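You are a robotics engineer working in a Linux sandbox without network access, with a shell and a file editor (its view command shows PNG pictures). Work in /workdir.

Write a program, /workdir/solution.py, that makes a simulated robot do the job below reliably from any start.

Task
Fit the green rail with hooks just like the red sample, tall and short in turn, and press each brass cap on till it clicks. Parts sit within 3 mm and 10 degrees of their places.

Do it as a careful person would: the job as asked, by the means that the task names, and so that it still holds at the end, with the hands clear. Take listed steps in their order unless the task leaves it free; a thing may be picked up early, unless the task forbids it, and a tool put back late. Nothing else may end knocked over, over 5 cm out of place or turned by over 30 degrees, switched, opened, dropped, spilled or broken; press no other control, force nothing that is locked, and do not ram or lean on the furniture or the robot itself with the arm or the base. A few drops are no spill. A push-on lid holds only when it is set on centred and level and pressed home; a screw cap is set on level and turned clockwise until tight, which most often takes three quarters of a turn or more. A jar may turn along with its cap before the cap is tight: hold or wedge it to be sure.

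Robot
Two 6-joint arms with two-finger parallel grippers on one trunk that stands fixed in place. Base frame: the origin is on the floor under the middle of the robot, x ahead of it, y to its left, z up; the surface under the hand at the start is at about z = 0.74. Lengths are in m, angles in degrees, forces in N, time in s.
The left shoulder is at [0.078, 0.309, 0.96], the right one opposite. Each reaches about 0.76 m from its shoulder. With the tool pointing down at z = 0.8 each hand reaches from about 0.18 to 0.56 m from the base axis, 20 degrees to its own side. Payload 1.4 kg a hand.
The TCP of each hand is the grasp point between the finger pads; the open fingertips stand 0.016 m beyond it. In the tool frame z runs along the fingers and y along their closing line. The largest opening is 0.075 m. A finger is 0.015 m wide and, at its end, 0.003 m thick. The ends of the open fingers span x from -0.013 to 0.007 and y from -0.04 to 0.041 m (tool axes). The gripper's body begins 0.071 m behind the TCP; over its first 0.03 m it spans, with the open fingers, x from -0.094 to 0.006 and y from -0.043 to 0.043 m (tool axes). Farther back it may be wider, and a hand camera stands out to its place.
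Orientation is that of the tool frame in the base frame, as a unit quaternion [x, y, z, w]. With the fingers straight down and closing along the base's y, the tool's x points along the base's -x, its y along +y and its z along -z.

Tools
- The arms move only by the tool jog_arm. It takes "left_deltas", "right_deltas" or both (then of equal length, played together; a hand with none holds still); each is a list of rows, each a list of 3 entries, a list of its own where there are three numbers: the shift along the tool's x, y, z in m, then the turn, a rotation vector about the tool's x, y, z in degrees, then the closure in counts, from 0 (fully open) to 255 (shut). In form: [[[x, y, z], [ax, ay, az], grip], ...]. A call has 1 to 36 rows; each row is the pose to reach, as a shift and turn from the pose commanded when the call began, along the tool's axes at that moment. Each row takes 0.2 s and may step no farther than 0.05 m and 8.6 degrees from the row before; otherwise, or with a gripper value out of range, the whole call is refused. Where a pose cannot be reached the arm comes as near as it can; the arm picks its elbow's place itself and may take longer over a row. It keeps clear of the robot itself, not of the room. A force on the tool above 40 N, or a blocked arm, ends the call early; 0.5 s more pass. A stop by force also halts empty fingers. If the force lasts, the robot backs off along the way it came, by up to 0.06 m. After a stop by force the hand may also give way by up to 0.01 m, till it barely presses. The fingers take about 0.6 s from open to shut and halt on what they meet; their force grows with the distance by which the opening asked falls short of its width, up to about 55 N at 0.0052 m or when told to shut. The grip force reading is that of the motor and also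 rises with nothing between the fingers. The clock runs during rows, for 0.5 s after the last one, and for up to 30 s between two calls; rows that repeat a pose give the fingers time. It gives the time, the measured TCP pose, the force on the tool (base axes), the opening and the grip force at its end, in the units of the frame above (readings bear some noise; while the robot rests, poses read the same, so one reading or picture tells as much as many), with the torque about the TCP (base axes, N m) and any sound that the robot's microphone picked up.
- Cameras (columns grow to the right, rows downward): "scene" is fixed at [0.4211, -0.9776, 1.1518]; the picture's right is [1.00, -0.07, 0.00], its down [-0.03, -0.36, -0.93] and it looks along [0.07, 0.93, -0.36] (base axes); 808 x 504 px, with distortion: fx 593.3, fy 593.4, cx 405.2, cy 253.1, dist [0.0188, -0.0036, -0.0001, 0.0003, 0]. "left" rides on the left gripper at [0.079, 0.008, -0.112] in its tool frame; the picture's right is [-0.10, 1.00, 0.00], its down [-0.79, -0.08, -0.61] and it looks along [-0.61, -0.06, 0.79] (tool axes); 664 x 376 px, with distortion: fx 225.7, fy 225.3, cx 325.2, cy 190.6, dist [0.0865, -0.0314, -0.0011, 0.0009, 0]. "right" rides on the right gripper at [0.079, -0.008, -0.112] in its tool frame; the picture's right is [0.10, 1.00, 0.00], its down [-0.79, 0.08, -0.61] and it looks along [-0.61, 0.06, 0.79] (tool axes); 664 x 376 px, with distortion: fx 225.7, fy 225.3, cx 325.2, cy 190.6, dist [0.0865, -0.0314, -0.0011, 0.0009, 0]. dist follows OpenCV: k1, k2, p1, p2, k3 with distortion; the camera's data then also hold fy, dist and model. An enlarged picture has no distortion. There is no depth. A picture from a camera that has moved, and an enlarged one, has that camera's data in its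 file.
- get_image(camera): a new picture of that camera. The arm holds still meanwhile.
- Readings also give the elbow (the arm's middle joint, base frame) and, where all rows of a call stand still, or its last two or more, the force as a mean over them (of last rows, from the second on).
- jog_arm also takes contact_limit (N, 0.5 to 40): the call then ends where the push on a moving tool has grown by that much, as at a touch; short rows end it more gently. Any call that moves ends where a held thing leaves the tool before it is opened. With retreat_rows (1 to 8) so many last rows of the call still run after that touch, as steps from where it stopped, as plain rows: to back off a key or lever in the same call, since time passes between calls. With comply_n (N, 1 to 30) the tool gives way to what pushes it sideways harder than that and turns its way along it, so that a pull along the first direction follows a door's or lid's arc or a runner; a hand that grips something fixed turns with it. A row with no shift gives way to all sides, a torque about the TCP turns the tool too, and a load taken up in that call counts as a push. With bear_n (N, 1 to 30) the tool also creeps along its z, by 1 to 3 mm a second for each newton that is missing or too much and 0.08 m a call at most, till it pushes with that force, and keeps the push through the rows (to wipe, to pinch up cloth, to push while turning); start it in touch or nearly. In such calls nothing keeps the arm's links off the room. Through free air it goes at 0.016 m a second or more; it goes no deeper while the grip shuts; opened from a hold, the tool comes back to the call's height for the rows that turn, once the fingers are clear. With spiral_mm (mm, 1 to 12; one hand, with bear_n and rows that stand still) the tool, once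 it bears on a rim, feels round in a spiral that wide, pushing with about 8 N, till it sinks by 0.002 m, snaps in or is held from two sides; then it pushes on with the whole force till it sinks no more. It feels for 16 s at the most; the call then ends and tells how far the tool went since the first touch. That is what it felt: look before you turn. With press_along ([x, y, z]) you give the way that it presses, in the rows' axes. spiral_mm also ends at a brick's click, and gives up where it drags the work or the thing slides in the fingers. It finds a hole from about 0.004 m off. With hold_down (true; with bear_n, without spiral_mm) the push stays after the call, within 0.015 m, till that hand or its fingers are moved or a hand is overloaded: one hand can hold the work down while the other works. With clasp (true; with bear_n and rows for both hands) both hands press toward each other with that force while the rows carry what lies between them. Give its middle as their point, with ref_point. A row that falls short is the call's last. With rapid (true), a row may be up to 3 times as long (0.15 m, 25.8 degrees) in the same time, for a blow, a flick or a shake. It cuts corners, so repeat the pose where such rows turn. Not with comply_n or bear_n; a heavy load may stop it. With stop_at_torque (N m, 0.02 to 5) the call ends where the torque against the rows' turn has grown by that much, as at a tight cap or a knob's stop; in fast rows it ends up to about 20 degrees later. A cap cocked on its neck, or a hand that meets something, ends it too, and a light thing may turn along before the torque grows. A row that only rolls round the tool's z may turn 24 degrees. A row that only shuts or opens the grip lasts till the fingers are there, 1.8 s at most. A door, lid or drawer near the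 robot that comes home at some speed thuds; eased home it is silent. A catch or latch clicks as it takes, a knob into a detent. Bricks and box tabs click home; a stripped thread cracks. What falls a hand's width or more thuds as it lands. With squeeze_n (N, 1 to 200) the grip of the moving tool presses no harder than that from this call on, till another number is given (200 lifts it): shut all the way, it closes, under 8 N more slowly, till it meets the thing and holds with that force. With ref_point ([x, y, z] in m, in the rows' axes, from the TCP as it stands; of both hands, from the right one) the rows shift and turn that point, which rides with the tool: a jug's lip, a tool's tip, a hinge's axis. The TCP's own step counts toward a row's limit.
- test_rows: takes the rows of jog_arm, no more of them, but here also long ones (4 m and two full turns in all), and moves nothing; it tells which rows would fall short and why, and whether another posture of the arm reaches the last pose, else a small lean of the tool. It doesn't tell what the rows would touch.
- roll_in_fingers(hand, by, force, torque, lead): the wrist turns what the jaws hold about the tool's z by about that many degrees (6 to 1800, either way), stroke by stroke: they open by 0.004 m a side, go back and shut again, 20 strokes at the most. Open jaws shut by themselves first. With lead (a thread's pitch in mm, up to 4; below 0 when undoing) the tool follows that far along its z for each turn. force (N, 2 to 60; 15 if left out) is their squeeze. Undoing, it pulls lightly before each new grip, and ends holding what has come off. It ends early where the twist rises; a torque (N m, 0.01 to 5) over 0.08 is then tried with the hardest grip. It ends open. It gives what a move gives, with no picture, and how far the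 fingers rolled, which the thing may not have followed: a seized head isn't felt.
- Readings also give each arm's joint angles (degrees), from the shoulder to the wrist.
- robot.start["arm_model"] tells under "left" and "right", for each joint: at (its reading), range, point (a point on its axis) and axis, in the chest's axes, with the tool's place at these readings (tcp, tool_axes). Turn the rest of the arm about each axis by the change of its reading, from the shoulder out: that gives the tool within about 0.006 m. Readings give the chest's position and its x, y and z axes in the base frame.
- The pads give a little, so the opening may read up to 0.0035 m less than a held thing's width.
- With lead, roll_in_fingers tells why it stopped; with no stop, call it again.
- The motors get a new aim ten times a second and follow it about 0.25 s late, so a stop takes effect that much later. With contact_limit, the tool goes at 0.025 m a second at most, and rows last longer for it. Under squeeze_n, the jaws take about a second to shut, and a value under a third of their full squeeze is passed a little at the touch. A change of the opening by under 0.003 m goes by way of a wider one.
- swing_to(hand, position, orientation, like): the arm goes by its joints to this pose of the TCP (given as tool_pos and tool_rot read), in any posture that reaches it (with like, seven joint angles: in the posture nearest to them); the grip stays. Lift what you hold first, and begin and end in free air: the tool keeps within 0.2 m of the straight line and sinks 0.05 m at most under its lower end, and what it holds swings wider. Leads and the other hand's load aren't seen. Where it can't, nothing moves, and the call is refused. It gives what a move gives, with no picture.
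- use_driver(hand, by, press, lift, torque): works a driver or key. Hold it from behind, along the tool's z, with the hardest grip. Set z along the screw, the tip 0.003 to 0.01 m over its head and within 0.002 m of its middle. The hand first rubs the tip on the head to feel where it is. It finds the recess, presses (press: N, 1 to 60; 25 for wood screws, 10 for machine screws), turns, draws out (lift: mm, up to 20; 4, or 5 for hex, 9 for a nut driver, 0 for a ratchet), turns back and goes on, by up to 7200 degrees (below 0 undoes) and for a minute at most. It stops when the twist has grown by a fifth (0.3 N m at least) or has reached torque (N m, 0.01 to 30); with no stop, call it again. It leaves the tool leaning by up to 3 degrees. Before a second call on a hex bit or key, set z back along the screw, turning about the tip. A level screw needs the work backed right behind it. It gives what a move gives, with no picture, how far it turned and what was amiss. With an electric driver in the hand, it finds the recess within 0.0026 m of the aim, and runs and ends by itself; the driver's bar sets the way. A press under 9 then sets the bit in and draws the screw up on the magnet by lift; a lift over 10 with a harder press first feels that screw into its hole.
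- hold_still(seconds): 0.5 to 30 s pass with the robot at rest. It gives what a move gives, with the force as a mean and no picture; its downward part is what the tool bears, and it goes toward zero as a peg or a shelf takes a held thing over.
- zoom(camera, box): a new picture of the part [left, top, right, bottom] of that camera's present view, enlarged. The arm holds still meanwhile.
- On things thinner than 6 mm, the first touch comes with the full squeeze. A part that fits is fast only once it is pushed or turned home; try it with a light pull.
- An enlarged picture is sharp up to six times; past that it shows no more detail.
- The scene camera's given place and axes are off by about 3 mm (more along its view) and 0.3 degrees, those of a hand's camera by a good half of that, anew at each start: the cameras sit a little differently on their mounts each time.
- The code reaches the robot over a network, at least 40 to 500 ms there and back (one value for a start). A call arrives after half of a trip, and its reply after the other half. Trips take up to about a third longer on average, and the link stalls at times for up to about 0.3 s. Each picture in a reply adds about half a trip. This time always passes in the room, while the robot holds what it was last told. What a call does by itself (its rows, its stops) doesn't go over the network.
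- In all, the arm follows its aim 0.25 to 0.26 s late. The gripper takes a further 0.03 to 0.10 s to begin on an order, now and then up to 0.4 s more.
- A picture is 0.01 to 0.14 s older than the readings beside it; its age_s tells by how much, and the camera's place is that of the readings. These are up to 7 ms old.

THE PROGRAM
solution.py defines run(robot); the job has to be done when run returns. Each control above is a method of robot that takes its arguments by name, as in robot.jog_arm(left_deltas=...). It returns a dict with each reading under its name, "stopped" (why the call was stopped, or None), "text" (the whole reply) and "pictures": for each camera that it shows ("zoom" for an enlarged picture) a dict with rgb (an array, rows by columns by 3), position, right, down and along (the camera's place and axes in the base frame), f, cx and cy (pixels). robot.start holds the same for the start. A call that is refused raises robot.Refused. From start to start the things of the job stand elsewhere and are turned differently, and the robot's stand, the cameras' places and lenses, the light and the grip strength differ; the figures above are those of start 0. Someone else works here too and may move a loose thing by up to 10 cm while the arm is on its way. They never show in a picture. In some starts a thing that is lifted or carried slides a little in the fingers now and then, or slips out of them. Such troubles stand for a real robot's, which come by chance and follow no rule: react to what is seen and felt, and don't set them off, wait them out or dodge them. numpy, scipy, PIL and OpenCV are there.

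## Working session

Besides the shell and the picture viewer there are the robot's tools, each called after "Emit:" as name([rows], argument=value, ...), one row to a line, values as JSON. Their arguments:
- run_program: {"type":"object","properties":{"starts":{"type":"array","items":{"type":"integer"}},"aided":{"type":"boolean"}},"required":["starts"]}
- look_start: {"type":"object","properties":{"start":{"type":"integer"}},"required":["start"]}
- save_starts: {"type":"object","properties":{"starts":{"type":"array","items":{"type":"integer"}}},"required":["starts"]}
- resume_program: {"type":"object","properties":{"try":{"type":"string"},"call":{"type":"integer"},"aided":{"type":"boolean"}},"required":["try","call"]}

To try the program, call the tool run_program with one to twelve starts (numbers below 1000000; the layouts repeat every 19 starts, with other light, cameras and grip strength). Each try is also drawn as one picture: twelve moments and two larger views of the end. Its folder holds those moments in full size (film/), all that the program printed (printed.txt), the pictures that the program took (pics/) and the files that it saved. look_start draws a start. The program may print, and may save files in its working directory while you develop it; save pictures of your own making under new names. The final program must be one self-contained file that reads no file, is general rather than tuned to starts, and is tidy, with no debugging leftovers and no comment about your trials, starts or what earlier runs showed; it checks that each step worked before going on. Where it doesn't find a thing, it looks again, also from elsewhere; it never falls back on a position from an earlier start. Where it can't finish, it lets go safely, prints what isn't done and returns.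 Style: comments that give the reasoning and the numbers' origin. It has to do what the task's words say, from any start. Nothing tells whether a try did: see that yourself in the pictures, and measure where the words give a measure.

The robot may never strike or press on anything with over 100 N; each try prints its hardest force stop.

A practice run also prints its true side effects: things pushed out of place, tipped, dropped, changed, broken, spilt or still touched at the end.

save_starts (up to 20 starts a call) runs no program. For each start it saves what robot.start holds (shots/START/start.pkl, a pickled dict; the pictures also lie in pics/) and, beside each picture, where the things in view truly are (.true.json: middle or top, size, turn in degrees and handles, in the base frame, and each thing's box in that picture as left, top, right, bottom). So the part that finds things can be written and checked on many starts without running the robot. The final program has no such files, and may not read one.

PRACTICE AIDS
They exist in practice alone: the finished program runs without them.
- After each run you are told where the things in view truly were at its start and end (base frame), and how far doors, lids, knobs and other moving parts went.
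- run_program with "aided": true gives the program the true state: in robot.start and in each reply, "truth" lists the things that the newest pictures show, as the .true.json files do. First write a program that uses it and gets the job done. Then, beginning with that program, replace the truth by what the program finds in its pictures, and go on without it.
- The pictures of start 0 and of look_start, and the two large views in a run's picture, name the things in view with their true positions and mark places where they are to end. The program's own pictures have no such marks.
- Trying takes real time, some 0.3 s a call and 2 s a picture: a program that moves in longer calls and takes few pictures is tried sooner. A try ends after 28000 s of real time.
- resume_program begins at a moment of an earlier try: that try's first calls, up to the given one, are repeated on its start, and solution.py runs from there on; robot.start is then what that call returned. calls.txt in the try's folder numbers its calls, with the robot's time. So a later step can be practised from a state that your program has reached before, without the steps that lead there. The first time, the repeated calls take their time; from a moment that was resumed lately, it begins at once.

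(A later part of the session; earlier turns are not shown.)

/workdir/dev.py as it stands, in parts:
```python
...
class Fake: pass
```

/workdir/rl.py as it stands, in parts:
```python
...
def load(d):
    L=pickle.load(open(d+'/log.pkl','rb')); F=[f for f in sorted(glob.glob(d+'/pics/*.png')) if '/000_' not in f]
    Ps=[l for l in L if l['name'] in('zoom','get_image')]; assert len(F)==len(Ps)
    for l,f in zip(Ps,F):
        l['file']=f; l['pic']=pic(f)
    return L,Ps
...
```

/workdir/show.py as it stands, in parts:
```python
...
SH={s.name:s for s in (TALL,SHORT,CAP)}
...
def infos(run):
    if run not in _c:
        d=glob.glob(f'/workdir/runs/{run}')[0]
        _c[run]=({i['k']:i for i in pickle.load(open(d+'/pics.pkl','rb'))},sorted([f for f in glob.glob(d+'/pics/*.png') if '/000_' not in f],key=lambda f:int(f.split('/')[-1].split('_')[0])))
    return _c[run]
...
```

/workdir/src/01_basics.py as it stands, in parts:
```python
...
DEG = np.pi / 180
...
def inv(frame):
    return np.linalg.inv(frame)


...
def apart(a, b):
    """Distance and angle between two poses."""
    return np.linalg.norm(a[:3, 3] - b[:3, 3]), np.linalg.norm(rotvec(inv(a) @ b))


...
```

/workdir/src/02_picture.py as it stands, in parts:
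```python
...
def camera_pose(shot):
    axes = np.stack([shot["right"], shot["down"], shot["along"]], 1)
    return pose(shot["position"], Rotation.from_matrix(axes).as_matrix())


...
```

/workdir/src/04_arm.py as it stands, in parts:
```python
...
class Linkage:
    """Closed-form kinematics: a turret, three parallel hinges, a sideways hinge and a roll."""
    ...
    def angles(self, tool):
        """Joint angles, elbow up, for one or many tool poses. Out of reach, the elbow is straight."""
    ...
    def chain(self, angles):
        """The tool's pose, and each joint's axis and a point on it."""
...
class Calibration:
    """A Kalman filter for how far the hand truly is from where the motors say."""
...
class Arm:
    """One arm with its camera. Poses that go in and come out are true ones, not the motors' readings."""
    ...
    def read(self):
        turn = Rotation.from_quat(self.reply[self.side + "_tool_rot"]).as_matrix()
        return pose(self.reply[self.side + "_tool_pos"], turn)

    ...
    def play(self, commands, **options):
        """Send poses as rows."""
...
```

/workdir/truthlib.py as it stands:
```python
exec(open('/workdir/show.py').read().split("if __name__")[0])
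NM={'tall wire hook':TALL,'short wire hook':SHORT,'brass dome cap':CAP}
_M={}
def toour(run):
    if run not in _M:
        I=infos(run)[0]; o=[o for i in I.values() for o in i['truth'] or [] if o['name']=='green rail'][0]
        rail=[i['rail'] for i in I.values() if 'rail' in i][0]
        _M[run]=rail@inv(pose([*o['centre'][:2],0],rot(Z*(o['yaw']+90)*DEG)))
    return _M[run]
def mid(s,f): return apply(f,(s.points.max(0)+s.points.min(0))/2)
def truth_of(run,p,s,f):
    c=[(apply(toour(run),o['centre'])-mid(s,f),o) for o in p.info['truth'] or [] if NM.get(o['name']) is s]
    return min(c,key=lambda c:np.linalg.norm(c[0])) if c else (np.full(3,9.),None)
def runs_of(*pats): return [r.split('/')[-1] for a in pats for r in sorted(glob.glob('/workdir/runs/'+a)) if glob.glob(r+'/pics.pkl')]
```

View /workdir/pics/m.png

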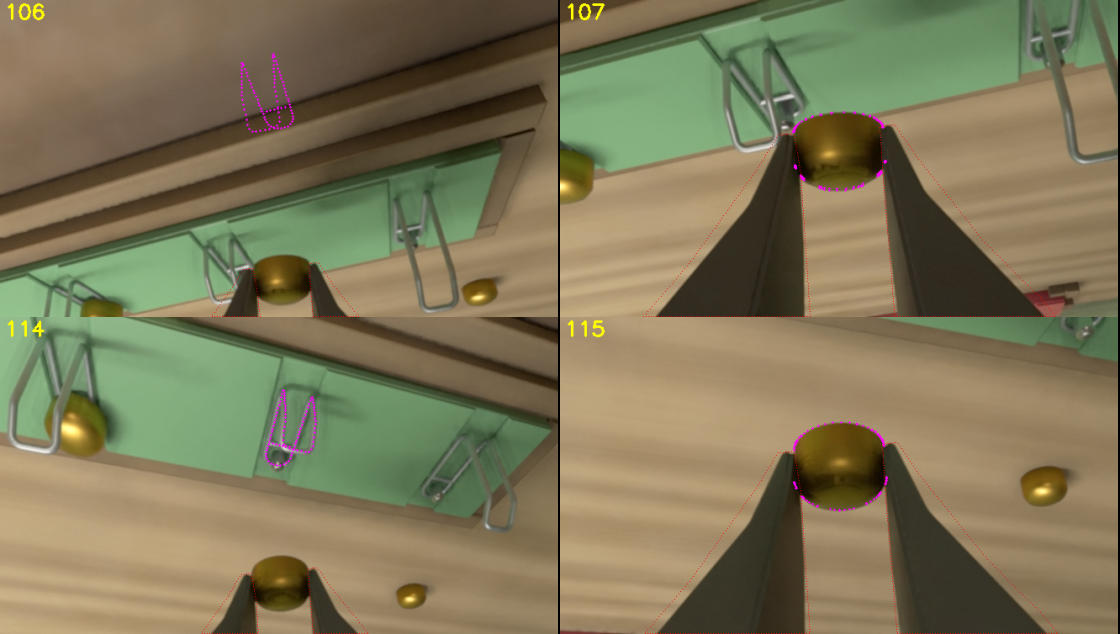

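```bash
cd /workdir && export OMP_NUM_THREADS=1 && cat > t2.py <<'EOF'
exec(open('/workdir/truthlib.py').read())
for r in runs_of('009*','010*'):
    I,F=infos(r); base={}
    for k,i in I.items():
        j=json.load(open(F[k-1][:-3]+'json')); m=inv(i['read'])@camera_pose(j); base.setdefault(i['side'],m)
        d,a=apart(base[i['side']],m)
        if d>0.0007 or a>0.3*DEG: print(r,k,round(d*1000,1),round(a/DEG,1),j['age_s'])
EOF
python3 t2.py; ls runs/010_start9/pics | grep -E "^5(1|2)"
```

```text
009_start10 5 0.8 0.3 0.041
009_start10 7 0.8 0.2 0.044
009_start10 8 0.9 0.2 0.021
009_start10 11 0.7 0.2 0.034
009_start10 25 0.8 0.3 0.026
009_start10 27 0.5 0.3 0.031
009_start10 30 0.8 0.2 0.039
009_start10 31 0.7 0.2 0.015
009_start10 38 0.7 0.2 0.031
009_start10 50 0.8 0.2 0.026
009_start10 53 0.8 0.2 0.032
009_start10 54 0.8 0.2 0.017
009_start10 64 0.8 0.3 0.038
009_start10 66 0.7 0.2 0.044
009_start10 78 0.7 0.2 0.026
009_start10 79 1.2 0.3 0.04
009_start10 80 0.7 0.2 0.025
009_start10 87 0.8 0.1 0.042
009_start10 88 0.9 0.2 0.033
009_start10 89 0.7 0.2 0.046
009_start10 99 0.6 0.3 0.044
009_start10 122 1.0 0.2 0.014
009_start10 131 0.7 0.1 0.043
009_start13 4 1.3 0.1 0.133
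009_start13 5 1.5 0.1 0.119
009_start13 6 1.6 0.2 0.119
009_start13 7 1.2 0.2 0.134
009_start13 8 0.8 0.0 0.123
009_start13 9 1.2 0.2 0.117
009_start13 11 1.0 0.1 0.113
009_start13 27 0.9 0.2 0.119
009_start13 28 0.9 0.2 0.111
009_start13 29 0.8 0.1 0.135
009_start13 37 0.7 0.0 0.132
009_start13 47 0.7 0.2 0.122
009_start13 65 0.7 0.0 0.11
009_start13 69 0.9 0.1 0.106
009_start13 77 1.2 0.1 0.126
009_start13 78 1.0 0.2 0.107
009_start13 79 1.1 0.2 0.137
009_start13 81 0.8 0.1 0.124
009_start13 87 1.3 0.2 0.133
009_start13 90 0.9 0.1 0.121
009_start13 91 1.1 0.2 0.113
009_start13 93 0.9 0.1 0.108
009_start13 94 0.8 0.2 0.117
009_start13 95 1.0 0.4 0.126
009_start13 96 0.7 0.1 0.119
009_start13 98 0.8 0.2 0.132
009_start13 100 0.8 0.2 0.13
009_start13 101 1.1 0.1 0.123
009_start13 102 0.8 0.1 0.129
009_start13 104 1.0 0.1 0.121
009_start13 105 1.3 0.1 0.135
009_start13 107 0.7 0.1 0.136
009_start13 109 0.8 0.1 0.133
009_start13 110 1.3 0.1 0.138
009_start13 112 1.6 0.2 0.121
009_start13 113 0.8 0.1 0.137
009_start13 115 0.7 0.1 0.136
009_start13 116 1.1 0.2 0.132
009_start13 117 1.1 0.3 0.137
009_start13 119 0.9 0.1 0.138
009_start13 120 0.8 0.1 0.123
009_start13 121 0.7 0.2 0.135
009_start13 123 0.9 0.1 0.113
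009_start13 124 0.9 0.1 0.132
009_start13 125 0.8 0.2 0.12
009_start13 127 0.7 0.1 0.135
009_start13 128 1.0 0.1 0.133
009_start13 131 0.7 0.1 0.131
009_start13 133 0.7 0.1 0.124
009_start13 135 1.8 0.2 0.113
009_start13 136 1.4 0.1 0.132
009_start13 137 1.2 0.2 0.139
009_start13 138 1.1 0.2 0.133
009_start13 140 1.0 0.2 0.113
009_start13 148 1.0 0.1 0.138
009_start13 155 1.5 0.1 0.122
009_start13 156 1.0 0.0 0.127
009_start13 158 0.8 0.1 0.139
009_start13 163 1.4 0.2 0.129
009_start13 173 0.8 0.1 0.139
009_start5 4 1.2 0.1 0.029
009_start5 5 1.5 0.1 0.025
009_start5 6 1.4 0.0 0.024
009_start5 7 1.3 0.2 0.03
009_start5 8 1.1 0.1 0.028
009_start5 9 1.9 0.1 0.041
009_start5 10 1.4 0.1 0.047
009_start5 11 1.0 0.1 0.036
009_start5 24 1.0 0.1 0.017
009_start5 25 0.9 0.2 0.023
009_start5 27 0.9 0.2 0.018
009_start5 29 0.7 0.2 0.021
009_start5 34 1.3 0.2 0.028
009_start5 35 0.9 0.1 0.019
009_start5 36 0.8 0.2 0.026
009_start5 37 0.7 0.1 0.04
009_start5 38 0.9 0.3 0.027
009_start5 40 0.7 0.1 0.021
009_start5 43 0.7 0.1 0.028
009_start5 44 0.7 0.1 0.022
009_start5 45 1.1 0.2 0.027
009_start5 49 0.9 0.2 0.04
009_start5 50 1.2 0.2 0.024
009_start5 53 0.8 0.2 0.045
009_start5 55 0.9 0.1 0.037
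009_start5 56 1.2 0.2 0.023
009_start5 57 1.1 0.1 0.038
009_start5 58 1.0 0.1 0.043
009_start5 60 0.7 0.1 0.047
009_start5 61 0.9 0.2 0.048
009_start5 62 2.0 0.1 0.038
009_start5 63 1.2 0.1 0.047
009_start5 64 0.7 0.0 0.024
009_start5 66 1.3 0.2 0.023
009_start5 67 1.1 0.1 0.042
009_start5 68 0.8 0.2 0.028
009_start5 69 0.8 0.2 0.023
009_start5 70 0.9 0.2 0.032
009_start5 72 0.6 0.3 0.048
009_start5 73 0.7 0.2 0.031
009_start5 74 1.3 0.2 0.046
009_start5 75 1.3 0.1 0.044
009_start5 76 1.5 0.2 0.028
009_start5 77 0.8 0.1 0.021
009_start5 78 1.0 0.1 0.04
009_start5 79 1.3 0.1 0.034
009_start5 86 0.9 0.1 0.034
009_start5 87 1.1 0.1 0.036
009_start5 88 1.3 0.1 0.045
009_start5 89 0.9 0.1 0.037
009_start5 90 1.2 0.1 0.046
009_start5 92 1.4 0.1 0.044
009_start5 93 1.0 0.1 0.029
009_start5 96 1.3 0.2 0.028
009_start5 97 1.3 0.1 0.031
009_start5 99 1.0 0.0 0.025
009_start5 100 1.2 0.0 0.021
009_start5 102 0.9 0.2 0.048
009_start5 103 1.0 0.1 0.017
009_start5 105 0.7 0.1 0.037
009_start5 106 1.3 0.1 0.019
009_start5 107 1.1 0.1 0.046
009_start5 109 1.0 0.1 0.026
009_start5 110 0.8 0.1 0.025
009_start5 112 1.1 0.1 0.036
009_start5 113 1.5 0.1 0.034
009_start5 116 1.4 0.1 0.046
009_start5 117 1.1 0.0 0.049
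009_start5 119 0.9 0.1 0.024
009_start5 120 1.0 0.1 0.033
009_start5 121 0.7 0.1 0.039
009_start5 122 0.8 0.1 0.041
009_start5 123 1.0 0.1 0.042
009_start5 126 1.0 0.2 0.03
009_start5 127 1.1 0.2 0.037
009_start5 128 0.9 0.2 0.025
009_start5 129 0.9 0.2 0.041
009_start5 130 1.1 0.2 0.042
009_start5 132 0.7 0.2 0.018
009_start5 134 1.0 0.2 0.021
009_start5 135 1.7 0.6 0.016
009_start5 137 0.8 0.1 0.027
009_start5 140 0.8 0.1 0.044
009_start5 141 0.8 0.1 0.039
009_start5 142 1.0 0.2 0.032
009_start5 144 1.1 0.1 0.03
009_start5 145 0.8 0.1 0.021
009_start5 147 0.9 0.1 0.028
010_start12 5 0.6 0.3 0.03
010_start12 16 0.8 0.1 0.028
010_start12 17 0.7 0.1 0.017
010_start12 25 0.9 0.1 0.038
010_start12 27 1.0 0.1 0.035
010_start12 28 0.8 0.1 0.018
010_start12 29 0.8 0.1 0.022
010_start12 30 1.0 0.1 0.046
010_start12 31 1.0 0.1 0.027
010_start12 41 1.0 0.1 0.042
010_start12 45 0.8 0.1 0.025
010_start12 50 0.8 0.2 0.042
010_start12 52 0.7 0.1 0.021
010_start12 53 1.0 0.1 0.019
010_start12 54 0.9 0.1 0.03
010_start12 55 0.9 0.1 0.035
010_start12 67 0.8 0.1 0.044
010_start12 68 0.9 0.2 0.028
010_start12 70 0.9 0.2 0.039
010_start12 74 0.8 0.1 0.024
010_start12 75 1.1 0.1 0.043
010_start12 81 0.7 0.1 0.025
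010_start12 82 1.0 0.2 0.037
010_start12 83 0.8 0.1 0.02
010_start12 84 1.1 0.2 0.026
010_start12 85 0.8 0.1 0.04
010_start12 90 0.8 0.2 0.022
010_start12 95 0.9 0.3 0.029
010_start12 96 0.9 0.3 0.019
010_start12 101 0.8 0.1 0.013
010_start12 104 0.7 0.2 0.042
010_start12 105 0.9 0.2 0.033
010_start12 121 0.7 0.1 0.029
010_start12 123 0.7 0.1 0.044
010_start12 136 1.4 0.2 0.027
010_start12 144 0.7 0.1 0.04
010_start12 156 0.8 0.2 0.045
010_start12 158 0.8 0.2 0.025
010_start12 159 0.8 0.2 0.028
010_start12 160 0.8 0.2 0.034
010_start13 4 1.0 0.2 0.133
010_start13 5 1.6 0.2 0.129
010_start13 6 1.5 0.1 0.133
010_start13 7 1.5 0.1 0.124
010_start13 14 0.8 0.1 0.116
010_start13 24 1.0 0.1 0.124
010_start13 25 1.3 0.1 0.137
010_start13 27 1.4 0.1 0.114
010_start13 28 1.4 0.1 0.115
010_start13 29 1.2 0.1 0.116
010_start13 30 0.8 0.1 0.119
010_start13 31 1.1 0.1 0.136
010_start13 33 0.8 0.2 0.127
010_start13 34 0.7 0.1 0.138
010_start13 35 0.8 0.1 0.14
010_start13 36 1.1 0.3 0.111
010_start13 42 0.8 0.1 0.117
010_start13 43 0.8 0.1 0.129
010_start13 45 0.9 0.1 0.135
010_start13 47 1.0 0.1 0.135
010_start13 49 0.9 0.1 0.113
010_start13 52 0.8 0.1 0.116
010_start13 53 1.2 0.1 0.129
010_start13 55 0.8 0.1 0.113
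010_start13 56 1.4 0.3 0.115
010_start13 59 1.3 0.1 0.136
010_start13 60 1.2 0.1 0.107
010_start13 65 0.7 0.1 0.124
010_start13 66 0.7 0.2 0.138
010_start13 67 1.1 0.1 0.123
010_start13 68 0.8 0.2 0.106
010_start13 71 0.9 0.2 0.11
010_start13 78 1.0 0.2 0.134
010_start13 79 1.2 0.1 0.132
010_start13 80 1.0 0.1 0.134
010_start13 81 1.0 0.1 0.139
010_start13 84 0.7 0.2 0.124
010_start13 86 1.2 0.1 0.133
010_start13 87 1.2 0.2 0.124
010_start13 88 0.7 0.2 0.136
010_start13 92 0.7 0.1 0.122
010_start13 94 1.6 0.1 0.136
010_start13 95 0.9 0.1 0.138
010_start13 96 0.9 0.2 0.121
010_start13 97 1.2 0.1 0.125
010_start13 98 1.1 0.2 0.116
010_start13 99 1.0 0.1 0.134
010_start13 101 0.8 0.1 0.126
010_start13 102 0.7 0.1 0.117
010_start13 103 0.7 0.1 0.119
010_start13 105 0.9 0.1 0.123
010_start13 106 1.2 0.1 0.119
010_start13 107 1.1 0.2 0.136
010_start13 108 1.1 0.2 0.138
010_start13 113 0.8 0.1 0.109
010_start13 115 0.9 0.1 0.136
010_start13 118 0.8 0.1 0.112
010_start13 119 1.1 0.1 0.124
010_start13 120 0.9 0.1 0.118
010_start13 121 1.5 0.1 0.131
010_start13 122 1.6 0.1 0.121
010_start13 123 1.0 0.2 0.13
010_start13 124 0.9 0.2 0.123
010_start13 125 1.2 0.1 0.123
010_start13 126 1.4 0.1 0.114
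010_start13 127 0.8 0.1 0.128
010_start13 128 1.4 0.2 0.119
010_start13 129 1.1 0.1 0.119
010_start13 132 0.7 0.1 0.111
010_start17 4 0.9 0.2 0.025
010_start17 5 1.1 0.3 0.028
010_start17 6 0.8 0.2 0.045
010_start17 7 1.1 0.2 0.032
010_start17 8 1.1 0.1 0.021
010_start17 11 1.0 0.2 0.03
010_start17 24 1.1 0.1 0.049
010_start17 25 1.2 0.1 0.036
010_start17 28 0.7 0.1 0.031
010_start17 29 1.0 0.2 0.02
010_start17 49 0.7 0.0 0.024
010_start17 54 0.8 0.2 0.029
010_start18 25 1.3 0.1 0.033
010_start18 26 1.0 0.1 0.044
010_start18 27 0.8 0.1 0.046
010_start18 28 0.9 0.1 0.022
010_start18 29 0.9 0.1 0.029
010_start18 31 0.9 0.0 0.029
010_start18 37 0.8 0.1 0.034
010_start18 41 0.7 0.2 0.03
010_start18 46 0.9 0.1 0.034
010_start18 52 1.0 0.1 0.031
010_start18 53 1.2 0.2 0.045
010_start18 54 1.2 0.1 0.029
010_start18 57 0.7 0.1 0.04
010_start18 58 0.9 0.2 0.044
010_start18 59 0.7 0.2 0.03
010_start18 64 1.3 0.1 0.021
010_start18 65 0.8 0.1 0.042
010_start18 66 0.8 0.1 0.036
010_start18 67 1.1 0.1 0.016
010_start18 72 0.9 0.1 0.016
010_start18 77 0.8 0.1 0.024
010_start18 79 1.0 0.2 0.036
010_start18 90 0.8 0.2 0.037
010_start18 92 0.9 0.1 0.017
010_start18 97 0.7 0.1 0.017
010_start18 98 0.7 0.1 0.028
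010_start18 115 0.7 0.1 0.039
010_start18 116 0.7 0.1 0.028
010_start2 5 1.1 0.2 0.111
010_start2 6 1.0 0.2 0.136
010_start2 25 0.7 0.2 0.114
010_start2 28 0.7 0.1 0.106
010_start2 29 0.9 0.2 0.108
010_start2 49 0.7 0.1 0.134
010_start2 54 0.8 0.1 0.114
010_start2 66 1.2 0.2 0.11
010_start2 67 0.8 0.1 0.117
010_start2 82 0.9 0.2 0.139
010_start2 98 2.2 0.2 0.124
010_start2 99 2.3 0.3 0.112
010_start2 101 1.0 0.1 0.128
010_start3 4 0.8 0.1 0.028
010_start3 5 0.7 0.2 0.029
010_start3 8 0.7 0.1 0.032
010_start3 9 0.8 0.1 0.024
010_start3 10 0.7 0.2 0.024
010_start3 18 0.9 0.1 0.03
010_start3 25 1.1 0.3 0.037
010_start3 26 0.9 0.1 0.026
010_start3 27 1.1 0.3 0.018
010_start3 28 1.0 0.2 0.049
010_start3 29 1.1 0.2 0.04
010_start3 31 0.8 0.1 0.041
010_start3 41 1.1 0.1 0.024
010_start3 51 0.8 0.1 0.042
010_start3 55 0.7 0.2 0.038
010_start3 63 0.8 0.1 0.027
010_start3 74 0.7 0.1 0.034
010_start3 75 0.8 0.2 0.048
010_start3 84 0.8 0.1 0.043
010_start3 85 0.9 0.2 0.044
010_start3 105 0.7 0.1 0.047
010_start3 110 0.7 0.1 0.029
010_start3 111 0.9 0.1 0.04
010_start3 122 0.7 0.1 0.025
010_start4 6 0.9 0.1 0.044
010_start4 7 1.2 0.1 0.048
010_start4 8 1.1 0.2 0.036
010_start4 26 0.8 0.1 0.043
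010_start4 56 1.1 0.1 0.033
010_start4 67 1.1 0.1 0.05
010_start4 68 0.7 0.0 0.035
010_start4 69 0.8 0.2 0.034
010_start4 70 1.1 0.1 0.052
010_start4 86 1.1 0.1 0.052
010_start4 97 1.0 0.1 0.025
010_start4 98 1.5 0.2 0.052
010_start4 103 0.7 0.3 0.04
010_start4 109 0.7 0.1 0.024
010_start4 110 0.7 0.1 0.047
010_start4 117 1.7 0.2 0.03
010_start4 118 0.9 0.1 0.052
010_start4 121 0.8 0.1 0.039
010_start4 124 0.7 0.1 0.036
010_start4 125 1.0 0.1 0.036
010_start4 126 0.9 0.1 0.033
010_start9 4 0.8 0.0 0.031
010_start9 5 1.2 0.1 0.032
010_start9 6 1.0 0.1 0.035
010_start9 9 1.1 0.1 0.053
010_start9 11 0.8 0.0 0.046
010_start9 17 1.6 0.2 0.037
010_start9 25 1.5 0.1 0.037
010_start9 26 1.1 0.1 0.027
010_start9 27 0.8 0.1 0.054
010_start9 28 0.8 0.1 0.027
010_start9 29 0.9 0.1 0.036
010_start9 31 0.9 0.2 0.033
010_start9 41 0.8 0.1 0.047
010_start9 42 0.8 0.1 0.046
010_start9 45 0.7 0.1 0.047
010_start9 49 1.3 0.1 0.045
010_start9 50 0.7 0.1 0.055
010_start9 53 1.0 0.1 0.031
010_start9 54 1.0 0.1 0.037
010_start9 55 0.9 0.1 0.035
010_start9 56 0.9 0.1 0.041
010_start9 61 0.8 0.1 0.044
010_start9 72 0.8 0.1 0.045
010_start9 76 0.7 0.1 0.038
010_start9 77 1.0 0.0 0.036
010_start9 78 1.2 0.0 0.038
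010_start9 79 1.1 0.2 0.034
010_start9 80 1.0 0.2 0.031
010_start9 85 0.8 0.1 0.035
010_start9 86 0.8 0.1 0.046
010_start9 87 1.0 0.1 0.029
010_start9 106 1.7 0.3 0.025
010_start9 107 1.9 0.4 0.023
010_start9 110 1.0 0.1 0.038
010_start9 113 0.8 0.1 0.046
010_start9 118 0.9 0.0 0.032
010_start9 119 1.6 0.4 0.047
010_start9 120 1.7 0.4 0.035
510_zoom.json
510_zoom.png
513_zoom.json
513_zoom.png
523_zoom.json
523_zoom.png
524_zoom.json
524_zoom.png
528_zoom.json
528_zoom.png
```

```bash
cd /workdir && cp solution.py solution_dbg_010.py && cat > solution.py <<'EOF'
import numpy as np
def show(r,tag):
    print(tag,r.get('time_s'),r.get('left_tool_pos'),r.get('left_joint angles'),r.get('left_ft_force'),r.get('chest position'),[o['centre'] for o in r.get('truth') or [] if 'cap' in o['name'] and o['centre'][2]>.79])
def run(robot):
    show(robot.start,'start'); print([l for l in robot.start['text'].split('\n') if not l.startswith('right')])
    for i in range(3):
        r=robot.zoom(camera='left',box=[166,94,498,282]); show(r,'zoom')
    print(r['text'])
    r=robot.get_image(camera='scene'); show(r,'scene')
    for i in range(3):
        r=robot.hold_still(seconds=1); show(r,'hold')
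        r=robot.zoom(camera='left',box=[166,94,498,282]); show(r,'zoom')
EOF
```

```text
(no output)
```

Emit:
resume_program(try="010_start9", call=473, aided=true)

```text
start 9: the program ran to its end; ended at 690 s after 10 calls; force stops 0; side effects: hr cap0 is still touched; picture: runs/011_start9/film.png
truly, at the start (base frame, m): tall wire hook middle [0.345, -0.111, 0.747], turned 3.0 degrees; short wire hook middle [0.358, -0.199, 0.754], turned -40.0 degrees; tall wire hook middle [0.52, -0.222, 0.777], turned 107.0 degrees; short wire hook middle [0.407, 0.227, 0.766], turned -180.0 degrees; tall wire hook middle [0.446, 0.223, 0.777], turned -40.0 degrees; brass dome cap middle [0.636, 0.058, 0.759], turned -48.0 degrees; brass dome cap middle [0.512, -0.315, 0.759], turned -97.0 degrees; brass dome cap middle [0.555, -0.351, 0.759], turned -34.0 degrees; brass dome cap middle [0.575, 0.171, 0.759], turned 85.0 degrees; brass dome cap middle [0.588, -0.054, 0.759], turned 1.0 degrees; green rail middle [0.453, -0.05, 0.763], turned -90.0 degrees
truly, at the end (base frame, m): tall wire hook middle [0.455, -0.05, 0.789], turned -91.0 degrees; short wire hook middle [0.455, -0.134, 0.778], turned -91.0 degrees; tall wire hook middle [0.455, -0.218, 0.789], turned -90.0 degrees; short wire hook middle [0.454, 0.034, 0.778], turned -90.0 degrees; tall wire hook middle [0.454, 0.118, 0.789], turned -90.0 degrees; brass dome cap middle [0.467, 0.032, 0.842], turned -37.0 degrees; brass dome cap middle [0.468, -0.134, 0.774], turned -69.0 degrees; brass dome cap middle [0.468, -0.218, 0.774], turned -34.0 degrees; brass dome cap middle [0.575, 0.171, 0.759], turned 85.0 degrees; brass dome cap middle [0.468, -0.05, 0.774], turned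 -21.0 degrees; green rail middle [0.454, -0.05, 0.763], turned -90.0 degrees; hook rail job board middle [0.671, -0.05, 0.786], turned -90.0 degrees; red sample rail middle [0.881, -0.05, 0.783], turned -90.0 degrees
start 683.2 [0.4625, 0.0383, 0.8467] [36.7, 33.1, 0.0, 96.3, 19.6, 105.9, 21.1] [-2.7, 1.9, -0.1] [-0.0, 0.0, 0.96] [[0.424, 0.065, 0.797]]
['time_s: 683.2', 'left_tool_pos: [0.4625, 0.0383, 0.8467]', 'left_tool_rot: [0.093, 0.951, -0.012, 0.296]', 'left_ft_force: [-2.7, 1.9, -0.1]', 'left_wrist_torque: [-0.03, 0.0, -0.03]', 'left_opening: 0.0206', 'left_finger_force: 54.5', 'left_joint angles: [36.7, 33.1, 0.0, 96.3, 19.6, 105.9, 21.1]', 'left_elbow: [0.1925, 0.2024, 1.1805]', "left joints allow a turn about the tool's z of: [140.0, -100.0]", 'chest position: [-0.0, 0.0, 0.96]', 'chest axes: [[1.0, 0.0, 0.0], [0.0, 1.0, 0.0], [0.0, 0.0, 1.0]]']
zoom None None None None None [[0.427, 0.063, 0.8]]
zoom None None None None None [[0.433, 0.058, 0.806]]
zoom None None None None None [[0.439, 0.053, 0.812]]
2.03 times; it has an f, cx and cy of its own
scene None None None None None [[0.445, 0.049, 0.818]]
hold 685.7 [0.462, 0.0381, 0.8473] [36.7, 33.1, 0.0, 96.1, 20.1, 105.9, 21.1] [-2.0, 3.5, 0.0] [-0.0, 0.0, 0.96] [[0.467, 0.033, 0.842]]
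zoom None None None None None [[0.467, 0.033, 0.842]]
hold 687.6 [0.4621, 0.038, 0.8474] [36.7, 33.1, 0.0, 96.0, 20.1, 105.9, 21.1] [-1.6, 1.8, -0.9] [-0.0, 0.0, 0.96] [[0.467, 0.032, 0.842]]
zoom None None None None None [[0.467, 0.032, 0.842]]
hold 689.4 [0.4622, 0.0379, 0.8475] [36.7, 33.1, 0.0, 96.0, 20.1, 105.9, 21.1] [-1.1, 0.2, 0.4] [-0.0, 0.0, 0.96] [[0.467, 0.032, 0.842]]
zoom None None None None None [[0.467, 0.032, 0.842]]
```

```bash
cd /workdir && export OMP_NUM_THREADS=1 && cat > t2.py <<'EOF'
exec(open('/workdir/truthlib.py').read())
n=0
for r in runs_of('008*','009*','010*'):
    I,F=infos(r)
    for k,i in I.items():
        p=Fake(); p.info=i
        e=[np.linalg.norm(truth_of(r,p,SH[s],f)[0]) for s,f in i['draw']]
        n+=len(e)>0
        if e and min(e)>0.008: print(r,k,np.round(np.array(e)*1000))
print(n)
EOF
python3 t2.py | head -30
```

```text
008_start10 29 [141.]
008_start10 30 [241.]
008_start10 31 [240.]
008_start10 32 [236.]
008_start10 36 [213.]
008_start10 37 [196.]
008_start10 38 [196.]
008_start10 39 [195.]
009_start10 32 [309.]
009_start10 120 [72.]
009_start5 145 [65.]
010_start12 123 [75.]
010_start17 12 [236.]
010_start18 54 [66.]
010_start4 95 [58.]
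010_start9 107 [56. 56.]
1134
```

Emit:
resume_program(try="010_start9", call=472, aided=true)

```text
start 9: the program ran to its end; ended at 687 s after 10 calls; force stops 0; side effects: hr cap0 is still touched; picture: runs/012_start9/film.png
truly, at the start (base frame, m): tall wire hook middle [0.345, -0.111, 0.747], turned 3.0 degrees; short wire hook middle [0.358, -0.199, 0.754], turned -40.0 degrees; tall wire hook middle [0.52, -0.222, 0.777], turned 107.0 degrees; short wire hook middle [0.407, 0.227, 0.766], turned -180.0 degrees; tall wire hook middle [0.446, 0.223, 0.777], turned -40.0 degrees; brass dome cap middle [0.636, 0.058, 0.759], turned -48.0 degrees; brass dome cap middle [0.512, -0.315, 0.759], turned -97.0 degrees; brass dome cap middle [0.555, -0.351, 0.759], turned -34.0 degrees; brass dome cap middle [0.575, 0.171, 0.759], turned 85.0 degrees; brass dome cap middle [0.588, -0.054, 0.759], turned 1.0 degrees; green rail middle [0.453, -0.05, 0.763], turned -90.0 degrees
truly, at the end (base frame, m): tall wire hook middle [0.455, -0.05, 0.789], turned -91.0 degrees; short wire hook middle [0.455, -0.134, 0.778], turned -91.0 degrees; tall wire hook middle [0.455, -0.218, 0.789], turned -90.0 degrees; short wire hook middle [0.454, 0.034, 0.778], turned -90.0 degrees; tall wire hook middle [0.454, 0.118, 0.789], turned -90.0 degrees; brass dome cap middle [0.629, 0.062, 0.838], turned -47.0 degrees; brass dome cap middle [0.468, -0.134, 0.774], turned -69.0 degrees; brass dome cap middle [0.468, -0.218, 0.774], turned -34.0 degrees; brass dome cap middle [0.575, 0.171, 0.759], turned 85.0 degrees; brass dome cap middle [0.468, -0.05, 0.774], turned -21.0 degrees; hook rail job board middle [0.671, -0.05, 0.786], turned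 -90.0 degrees; green rail middle [0.454, -0.05, 0.763], turned -90.0 degrees; red sample rail middle [0.881, -0.05, 0.783], turned -90.0 degrees
start 680.9 [0.6302, 0.0639, 0.8473] [23.3, 72.4, 0.0, 23.9, 50.3, 93.1, 1.2] [2.1, -1.1, -0.2] [-0.0, 0.0, 0.96] [[0.639, 0.057, 0.856]]
['time_s: 680.9', 'left_tool_pos: [0.6302, 0.0639, 0.8473]', 'left_tool_rot: [0.175, 0.941, -0.035, 0.286]', 'left_ft_force: [2.1, -1.1, -0.2]', 'left_wrist_torque: [0.01, 0.04, 0.01]', 'left_opening: 0.0206', 'left_finger_force: 54.5', 'left_joint angles: [23.3, 72.4, 0.0, 23.9, 50.3, 93.1, 1.2]', 'left_elbow: [0.3105, 0.1934, 1.0395]', "left joints allow a turn about the tool's z of: [120.0, -120.0]", 'chest position: [-0.0, 0.0, 0.96]', 'chest axes: [[1.0, 0.0, 0.0], [0.0, 1.0, 0.0], [0.0, 0.0, 1.0]]']
zoom None None None None None [[0.636, 0.058, 0.851]]
zoom None None None None None [[0.631, 0.06, 0.843]]
zoom None None None None None [[0.629, 0.061, 0.839]]
2.03 times; it has an f, cx and cy of its own
scene None None None None None [[0.629, 0.061, 0.839]]
hold 683.4 [0.6292, 0.0639, 0.8451] [23.3, 72.6, 0.0, 24.0, 50.4, 93.2, 1.2] [2.4, 0.6, 0.5] [-0.0, 0.0, 0.96] [[0.629, 0.062, 0.838]]
zoom None None None None None [[0.629, 0.062, 0.838]]
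hold 685.3 [0.6292, 0.064, 0.8451] [23.3, 72.6, 0.0, 24.0, 50.4, 93.2, 1.2] [2.4, -1.8, 0.2] [-0.0, 0.0, 0.96] [[0.629, 0.062, 0.838]]
zoom None None None None None [[0.629, 0.062, 0.838]]
hold 687.1 [0.6291, 0.064, 0.845] [23.3, 72.6, 0.0, 24.1, 50.4, 93.2, 1.2] [2.2, -2.0, 0.7] [-0.0, 0.0, 0.96] [[0.629, 0.062, 0.838]]
zoom None None None None None [[0.629, 0.062, 0.838]]
```

```bash
cd /workdir && export OMP_NUM_THREADS=1 && python3 - <<'EOF'
import pickle,json,numpy as np
d=pickle.load(open('shots/9/start.pkl','rb'))
S={k:v for k,v in d.items() if k in('arm_model','chest position')}
src=''.join(open(f).read() for f in sorted(__import__('glob').glob('src/0[1-5]*.py')))
open('exp/res_head.py','w').write(src+'\nS0='+json.dumps(S,default=lambda o:np.array(o).tolist())+'''
def log(*a): pass
np.set_printoptions(suppress=True,precision=0,linewidth=200)
def mk(robot,side):
    a=Arm.__new__(Arm); a.robot,a.side,a.reply=robot,side,robot.start; a.sign=1; a.linkage=Linkage(S0,side); a.calibration=Calibration(a.linkage); a.command,a.grip=a.read,255; a.held=None; a.clicks=0; return a
def cap(r): 
    c=[o['centre'] for o in r.get('truth') or [] if 'cap' in o['name'] and o['centre'][2]>.785]; return np.array(c[0] if c else [np.nan]*3)
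''')
open('solution.py','w').write(open('exp/res_head.py').read()+'''
def run(robot):
    a=mk(robot,'left'); L=a.linkage; q0=L.angles(a.read); q1=np.array([-36.67,33.15,82.42,33.45,15.89,-21.07])*DEG
    def go(qa,qb,n,calls,tag):
        P=[L.chain(q)[0] for q in np.linspace(qa,qb,n+1)[1:]]; out=[]
        for part in np.array_split(np.arange(n),calls):
            a.play([P[i] for i in part]); out.append((cap(a.reply)-a.read[:3,3])*1000)
        c=cap(a.reply); t=a.reply['time_s']; a.reply=robot.hold_still(seconds=3)
        print(tag,L.angles(a.read)[2]/DEG//1,*out[:-1],'transient',(c-cap(a.reply))*1000)
    go(q0,q1,8,1,'in at once'); go(q1,q0,8,1,'out')
    go(q0,q1,8,1,'in after rest'); go(q1,q0,8,4,'out split')
    go(q0,q1,8,4,'in split'); go(q1,q0,20,1,'out slow'); go(q0,q1,20,1,'in slow')
    for f in (.1,.2,.35):
        q=q0+(q1-q0)*f; go(q1,q,8,1,'out part'); go(q,q1,8,1,'in part')
''')
EOF
```

```text
(no output)
```

Emit:
resume_program(try="010_start9", call=472, aided=true)

```text
start 9: the program crashed; ended at 681 s after 0 calls; force stops 0; side effects: hr cap0 is still touched; picture: runs/013_start9/film.png
truly, at the start (base frame, m): tall wire hook middle [0.345, -0.111, 0.747], turned 3.0 degrees; short wire hook middle [0.358, -0.199, 0.754], turned -40.0 degrees; tall wire hook middle [0.52, -0.222, 0.777], turned 107.0 degrees; short wire hook middle [0.407, 0.227, 0.766], turned -180.0 degrees; tall wire hook middle [0.446, 0.223, 0.777], turned -40.0 degrees; brass dome cap middle [0.636, 0.058, 0.759], turned -48.0 degrees; brass dome cap middle [0.512, -0.315, 0.759], turned -97.0 degrees; brass dome cap middle [0.555, -0.351, 0.759], turned -34.0 degrees; brass dome cap middle [0.575, 0.171, 0.759], turned 85.0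 degrees; brass dome cap middle [0.588, -0.054, 0.759], turned 1.0 degrees; green rail middle [0.453, -0.05, 0.763], turned -90.0 degrees
truly, at the end (base frame, m): tall wire hook middle [0.455, -0.05, 0.789], turned -91.0 degrees; short wire hook middle [0.455, -0.134, 0.778], turned -91.0 degrees; tall wire hook middle [0.455, -0.218, 0.789], turned -90.0 degrees; short wire hook middle [0.454, 0.034, 0.778], turned -90.0 degrees; tall wire hook middle [0.454, 0.118, 0.789], turned -90.0 degrees; brass dome cap middle [0.638, 0.058, 0.853], turned -47.0 degrees; brass dome cap middle [0.468, -0.134, 0.774], turned -69.0 degrees; brass dome cap middle [0.468, -0.218, 0.774], turned -34.0 degrees; brass dome cap middle [0.575, 0.171, 0.759], turned 85.0 degrees; brass dome cap middle [0.468, -0.05, 0.774], turned -21.0 degrees; hook rail job board middle [0.671, -0.05, 0.786], turned -90.0 degrees; green rail middle [0.454, -0.05, 0.763], turned -90.0 degrees; red sample rail middle [0.881, -0.05, 0.783], turned -90.0 degrees
          ~~~~~~~~~~~~~~^^^^^^^^^^^^^^^
  File "<frozen runpy>", line 294, in run_path
  File "<frozen runpy>", line 98, in _run_module_code
  File "<frozen runpy>", line 88, in _run_code
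  File "solution.py", line 1130, in <module>
    S0={"chest position": [-0.0, 0.0, 0.96], "arm_model": {"left": {"at": [43.24, 15.51, 0.0, 85.07, 79.81, 90.17, 43.12], "range": [[-148.0, 173.0], [-88.0, 118.0], [0.0, 0.0], [2.0, 175.0], [-88.0, 88.0], [2.0, 178.0], [-118.0, 118.0]], "point": [[0.06, 0.3, -0.0409], [0.0746, 0.2863, 0.0], [0.0746, 0.2863, 0.0], [0.126, 0.2379, 0.2544], [0.3094, 0.0654, 0.2684], [0.3379, 0.0387, 0.1941], [0.309, 0.066, 0.1591]], "axis": [[0.0, 0.0, -1.0], [0.6851, 0.7285, 0.0], [0.0, 0.0, 0.0], [0.6851, 0.7285, 0.0], [0.6851, 0.7285, 0.0], [0.7285, -0.6851, -0.0067], [0.0028, -0.0068, 1.0]], "slides": [false, false, false, false, false, false, false], "tcp": [0.2646, 0.067, 0.0282], "tool_axes": [[-1.0, 0.0021, 0.0028], [0.0021, 1.0, 0.0068], [-0.0028, 0.0068, -1.0]]}, "right": {"at": [28.99, 12.64, 0.0, 83.2, 84.11, 89.81, 28.83], "range": [[-148.0, 173.0], [-88.0, 118.0], [0.0, 0.0], [2.0, 175.0], [-88.0, 88.0], [2.0, 178.0], [-118.0, 118.0]], "point": [[0.06, -0.3, -0.0409], [0.0775, -0.2903, 0.0], [0.0775, -0.2903, 0.0], [0.128, -0.2623, 0.2576], [0.3465, -0.1412, 0.2924], [0.3812, -0.122, 0.2184], [0.3466, -0.1411, 0.1831]], "axis": [[0.0, 0.0, 1.0], [-0.4847, 0.8747, 0.0], [0.0, 0.0, 0.0], [-0.4847, 0.8747, 0.0], [-0.4847, 0.8747, 0.0], [-0.8747, -0.4847, -0.0009], [-0.0008, 0.0033, -1.0]], "slides": [false, false, false, false, false, false, false], "tcp": [0.3025, -0.1408, 0.0521], "tool_axes": [[-1.0, -0.0028, 0.0008], [-0.0028, 1.0, 0.0033], [-0.0008, 0.0033, -1.0]]}}}
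                                                                                                                                                                                                                                                                                                                                                                                                                                                                                                                                                                                                                    ^^^^^
NameError: name 'false' is not defined. Did you mean: 'False'?
```

```bash
cd /workdir && sed -i 's/^S0=/false=False; S0=/' solution.py exp/res_head.py
```

```text
(no output)
```

Emit:
resume_program(try="010_start9", call=472, aided=true)

```text
start 9: the program crashed; ended at 696 s after 5 calls; force stops 0; side effects: hr cap0 is still touched; picture: runs/014_start9/film.png
truly, at the start (base frame, m): tall wire hook middle [0.345, -0.111, 0.747], turned 3.0 degrees; short wire hook middle [0.358, -0.199, 0.754], turned -40.0 degrees; tall wire hook middle [0.52, -0.222, 0.777], turned 107.0 degrees; short wire hook middle [0.407, 0.227, 0.766], turned -180.0 degrees; tall wire hook middle [0.446, 0.223, 0.777], turned -40.0 degrees; brass dome cap middle [0.636, 0.058, 0.759], turned -48.0 degrees; brass dome cap middle [0.512, -0.315, 0.759], turned -97.0 degrees; brass dome cap middle [0.555, -0.351, 0.759], turned -34.0 degrees; brass dome cap middle [0.575, 0.171, 0.759], turned 85.0 degrees; brass dome cap middle [0.588, -0.054, 0.759], turned 1.0 degrees; green rail middle [0.453, -0.05, 0.763], turned -90.0 degrees
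truly, at the end (base frame, m): tall wire hook middle [0.455, -0.05, 0.789], turned -91.0 degrees; short wire hook middle [0.455, -0.134, 0.778], turned -91.0 degrees; tall wire hook middle [0.455, -0.218, 0.789], turned -90.0 degrees; short wire hook middle [0.454, 0.034, 0.778], turned -90.0 degrees; tall wire hook middle [0.454, 0.118, 0.789], turned -90.0 degrees; brass dome cap middle [0.44, 0.052, 0.808], turned -38.0 degrees; brass dome cap middle [0.468, -0.134, 0.774], turned -69.0 degrees; brass dome cap middle [0.468, -0.218, 0.774], turned -34.0 degrees; brass dome cap middle [0.575, 0.171, 0.759], turned 85.0 degrees; brass dome cap middle [0.468, -0.05, 0.774], turned -21.0 degrees; green rail middle [0.454, -0.05, 0.763], turned -90.0 degrees; hook rail job board middle [0.671, -0.05, 0.786], turned -90.0 degrees
in at once 82.0 transient [-38.  29. -40.]
out 9.0 transient [21. -9. 32.]
Traceback (most recent call last):
  File "solution.py", line 1147, in run
    go(q0,q1,8,1,'in after rest'); go(q1,q0,8,4,'out split')
    ~~^^^^^^^^^^^^^^^^^^^^^^^^^^^
  File "solution.py", line 1143, in go
    a.play([P[i] for i in part]); out.append((cap(a.reply)-a.read[:3,3])*1000)
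    ~~~~~~^^^^^^^^^^^^^^^^^^^^^^
  File "solution.py", line 724, in play
    raise Failed(self.reply["stopped"] or f"the {self.side} arm fell short of a pose")
<run_path>.Failed: stopped in row 8 (left hand): the arm was blocked; the commanded pose is now the measured one
```

```bash
cd /workdir && cat exp/res_head.py > solution.py && cat >> solution.py <<'EOF'
def run(robot):
    a=mk(robot,'left'); L=a.linkage; q0=L.angles(a.read); q1=np.array([-36.67,20,82.42,33.45,15.89,-21.07])*DEG
    def go(qb,n,tag):
        qa=L.angles(a.read); a.command=a.read if apart(a.command,a.read)[0]>.004 else a.command
        try: a.play([L.chain(q)[0] for q in np.linspace(qa,qb,n+1)[1:]])
        except Failed as e: print(str(e)[:60])
        c=cap(a.reply); a.reply=robot.hold_still(seconds=3)
        print(tag,qa[2]/DEG//1,L.angles(a.read)[2]/DEG//1,(c-cap(a.reply))*1000,end=' | ')
    go(q1,12,'in')
    for e in (45,35,28,22,17,13):
        q=np.array([-23,64-e/2,e,50,3,-1])*DEG; go(q,10,'out'); go(q1,10,'in')
EOF
```

```text
(no output)
```

Emit:
resume_program(try="010_start9", call=472, aided=true)

```text
start 9: the program ran to its end; ended at 763 s after 26 calls; force stops 0; side effects: hr cap0 is still touched; picture: runs/015_start9/film.png
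truly, at the start (base frame, m): tall wire hook middle [0.345, -0.111, 0.747], turned 3.0 degrees; short wire hook middle [0.358, -0.199, 0.754], turned -40.0 degrees; tall wire hook middle [0.52, -0.222, 0.777], turned 107.0 degrees; short wire hook middle [0.407, 0.227, 0.766], turned -180.0 degrees; tall wire hook middle [0.446, 0.223, 0.777], turned -40.0 degrees; brass dome cap middle [0.636, 0.058, 0.759], turned -48.0 degrees; brass dome cap middle [0.512, -0.315, 0.759], turned -97.0 degrees; brass dome cap middle [0.555, -0.351, 0.759], turned -34.0 degrees; brass dome cap middle [0.575, 0.171, 0.759], turned 85.0 degrees; brass dome cap middle [0.588, -0.054, 0.759], turned 1.0 degrees; green rail middle [0.453, -0.05, 0.763], turned -90.0 degrees
truly, at the end (base frame, m): tall wire hook middle [0.455, -0.05, 0.789], turned -91.0 degrees; short wire hook middle [0.455, -0.134, 0.778], turned -91.0 degrees; tall wire hook middle [0.455, -0.218, 0.789], turned -90.0 degrees; short wire hook middle [0.454, 0.034, 0.778], turned -90.0 degrees; tall wire hook middle [0.454, 0.118, 0.789], turned -90.0 degrees; brass dome cap middle [0.482, 0.022, 0.954], turned -37.0 degrees; brass dome cap middle [0.468, -0.134, 0.774], turned -69.0 degrees; brass dome cap middle [0.468, -0.218, 0.774], turned -34.0 degrees; brass dome cap middle [0.575, 0.171, 0.759], turned 85.0 degrees; brass dome cap middle [0.468, -0.05, 0.774], turned -21.0 degrees; green rail middle [0.454, -0.05, 0.763], turned -90.0 degrees; hook rail job board middle [0.671, -0.05, 0.786], turned -90.0 degrees
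in 10.0 82.0 [-16.  12. -30.] | out 82.0 45.0 [0. 0. 0.] | in 45.0 82.0 [0. 0. 0.] | out 82.0 34.0 [0. 0. 0.] | in 34.0 82.0 [0. 0. 0.] | out 82.0 28.0 [1. 0. 0.] | in 28.0 82.0 [0. 0. 0.] | out 82.0 21.0 [ 2. -1.  8.] | in 21.0 82.0 [0. 0. 0.] | out 82.0 17.0 [ 4. -2. 18.] | in 17.0 82.0 [0. 0. 0.] | out 82.0 11.0 [ 7. -3. 32.] | in 11.0 83.0 [ -6.   4. -10.] |
```

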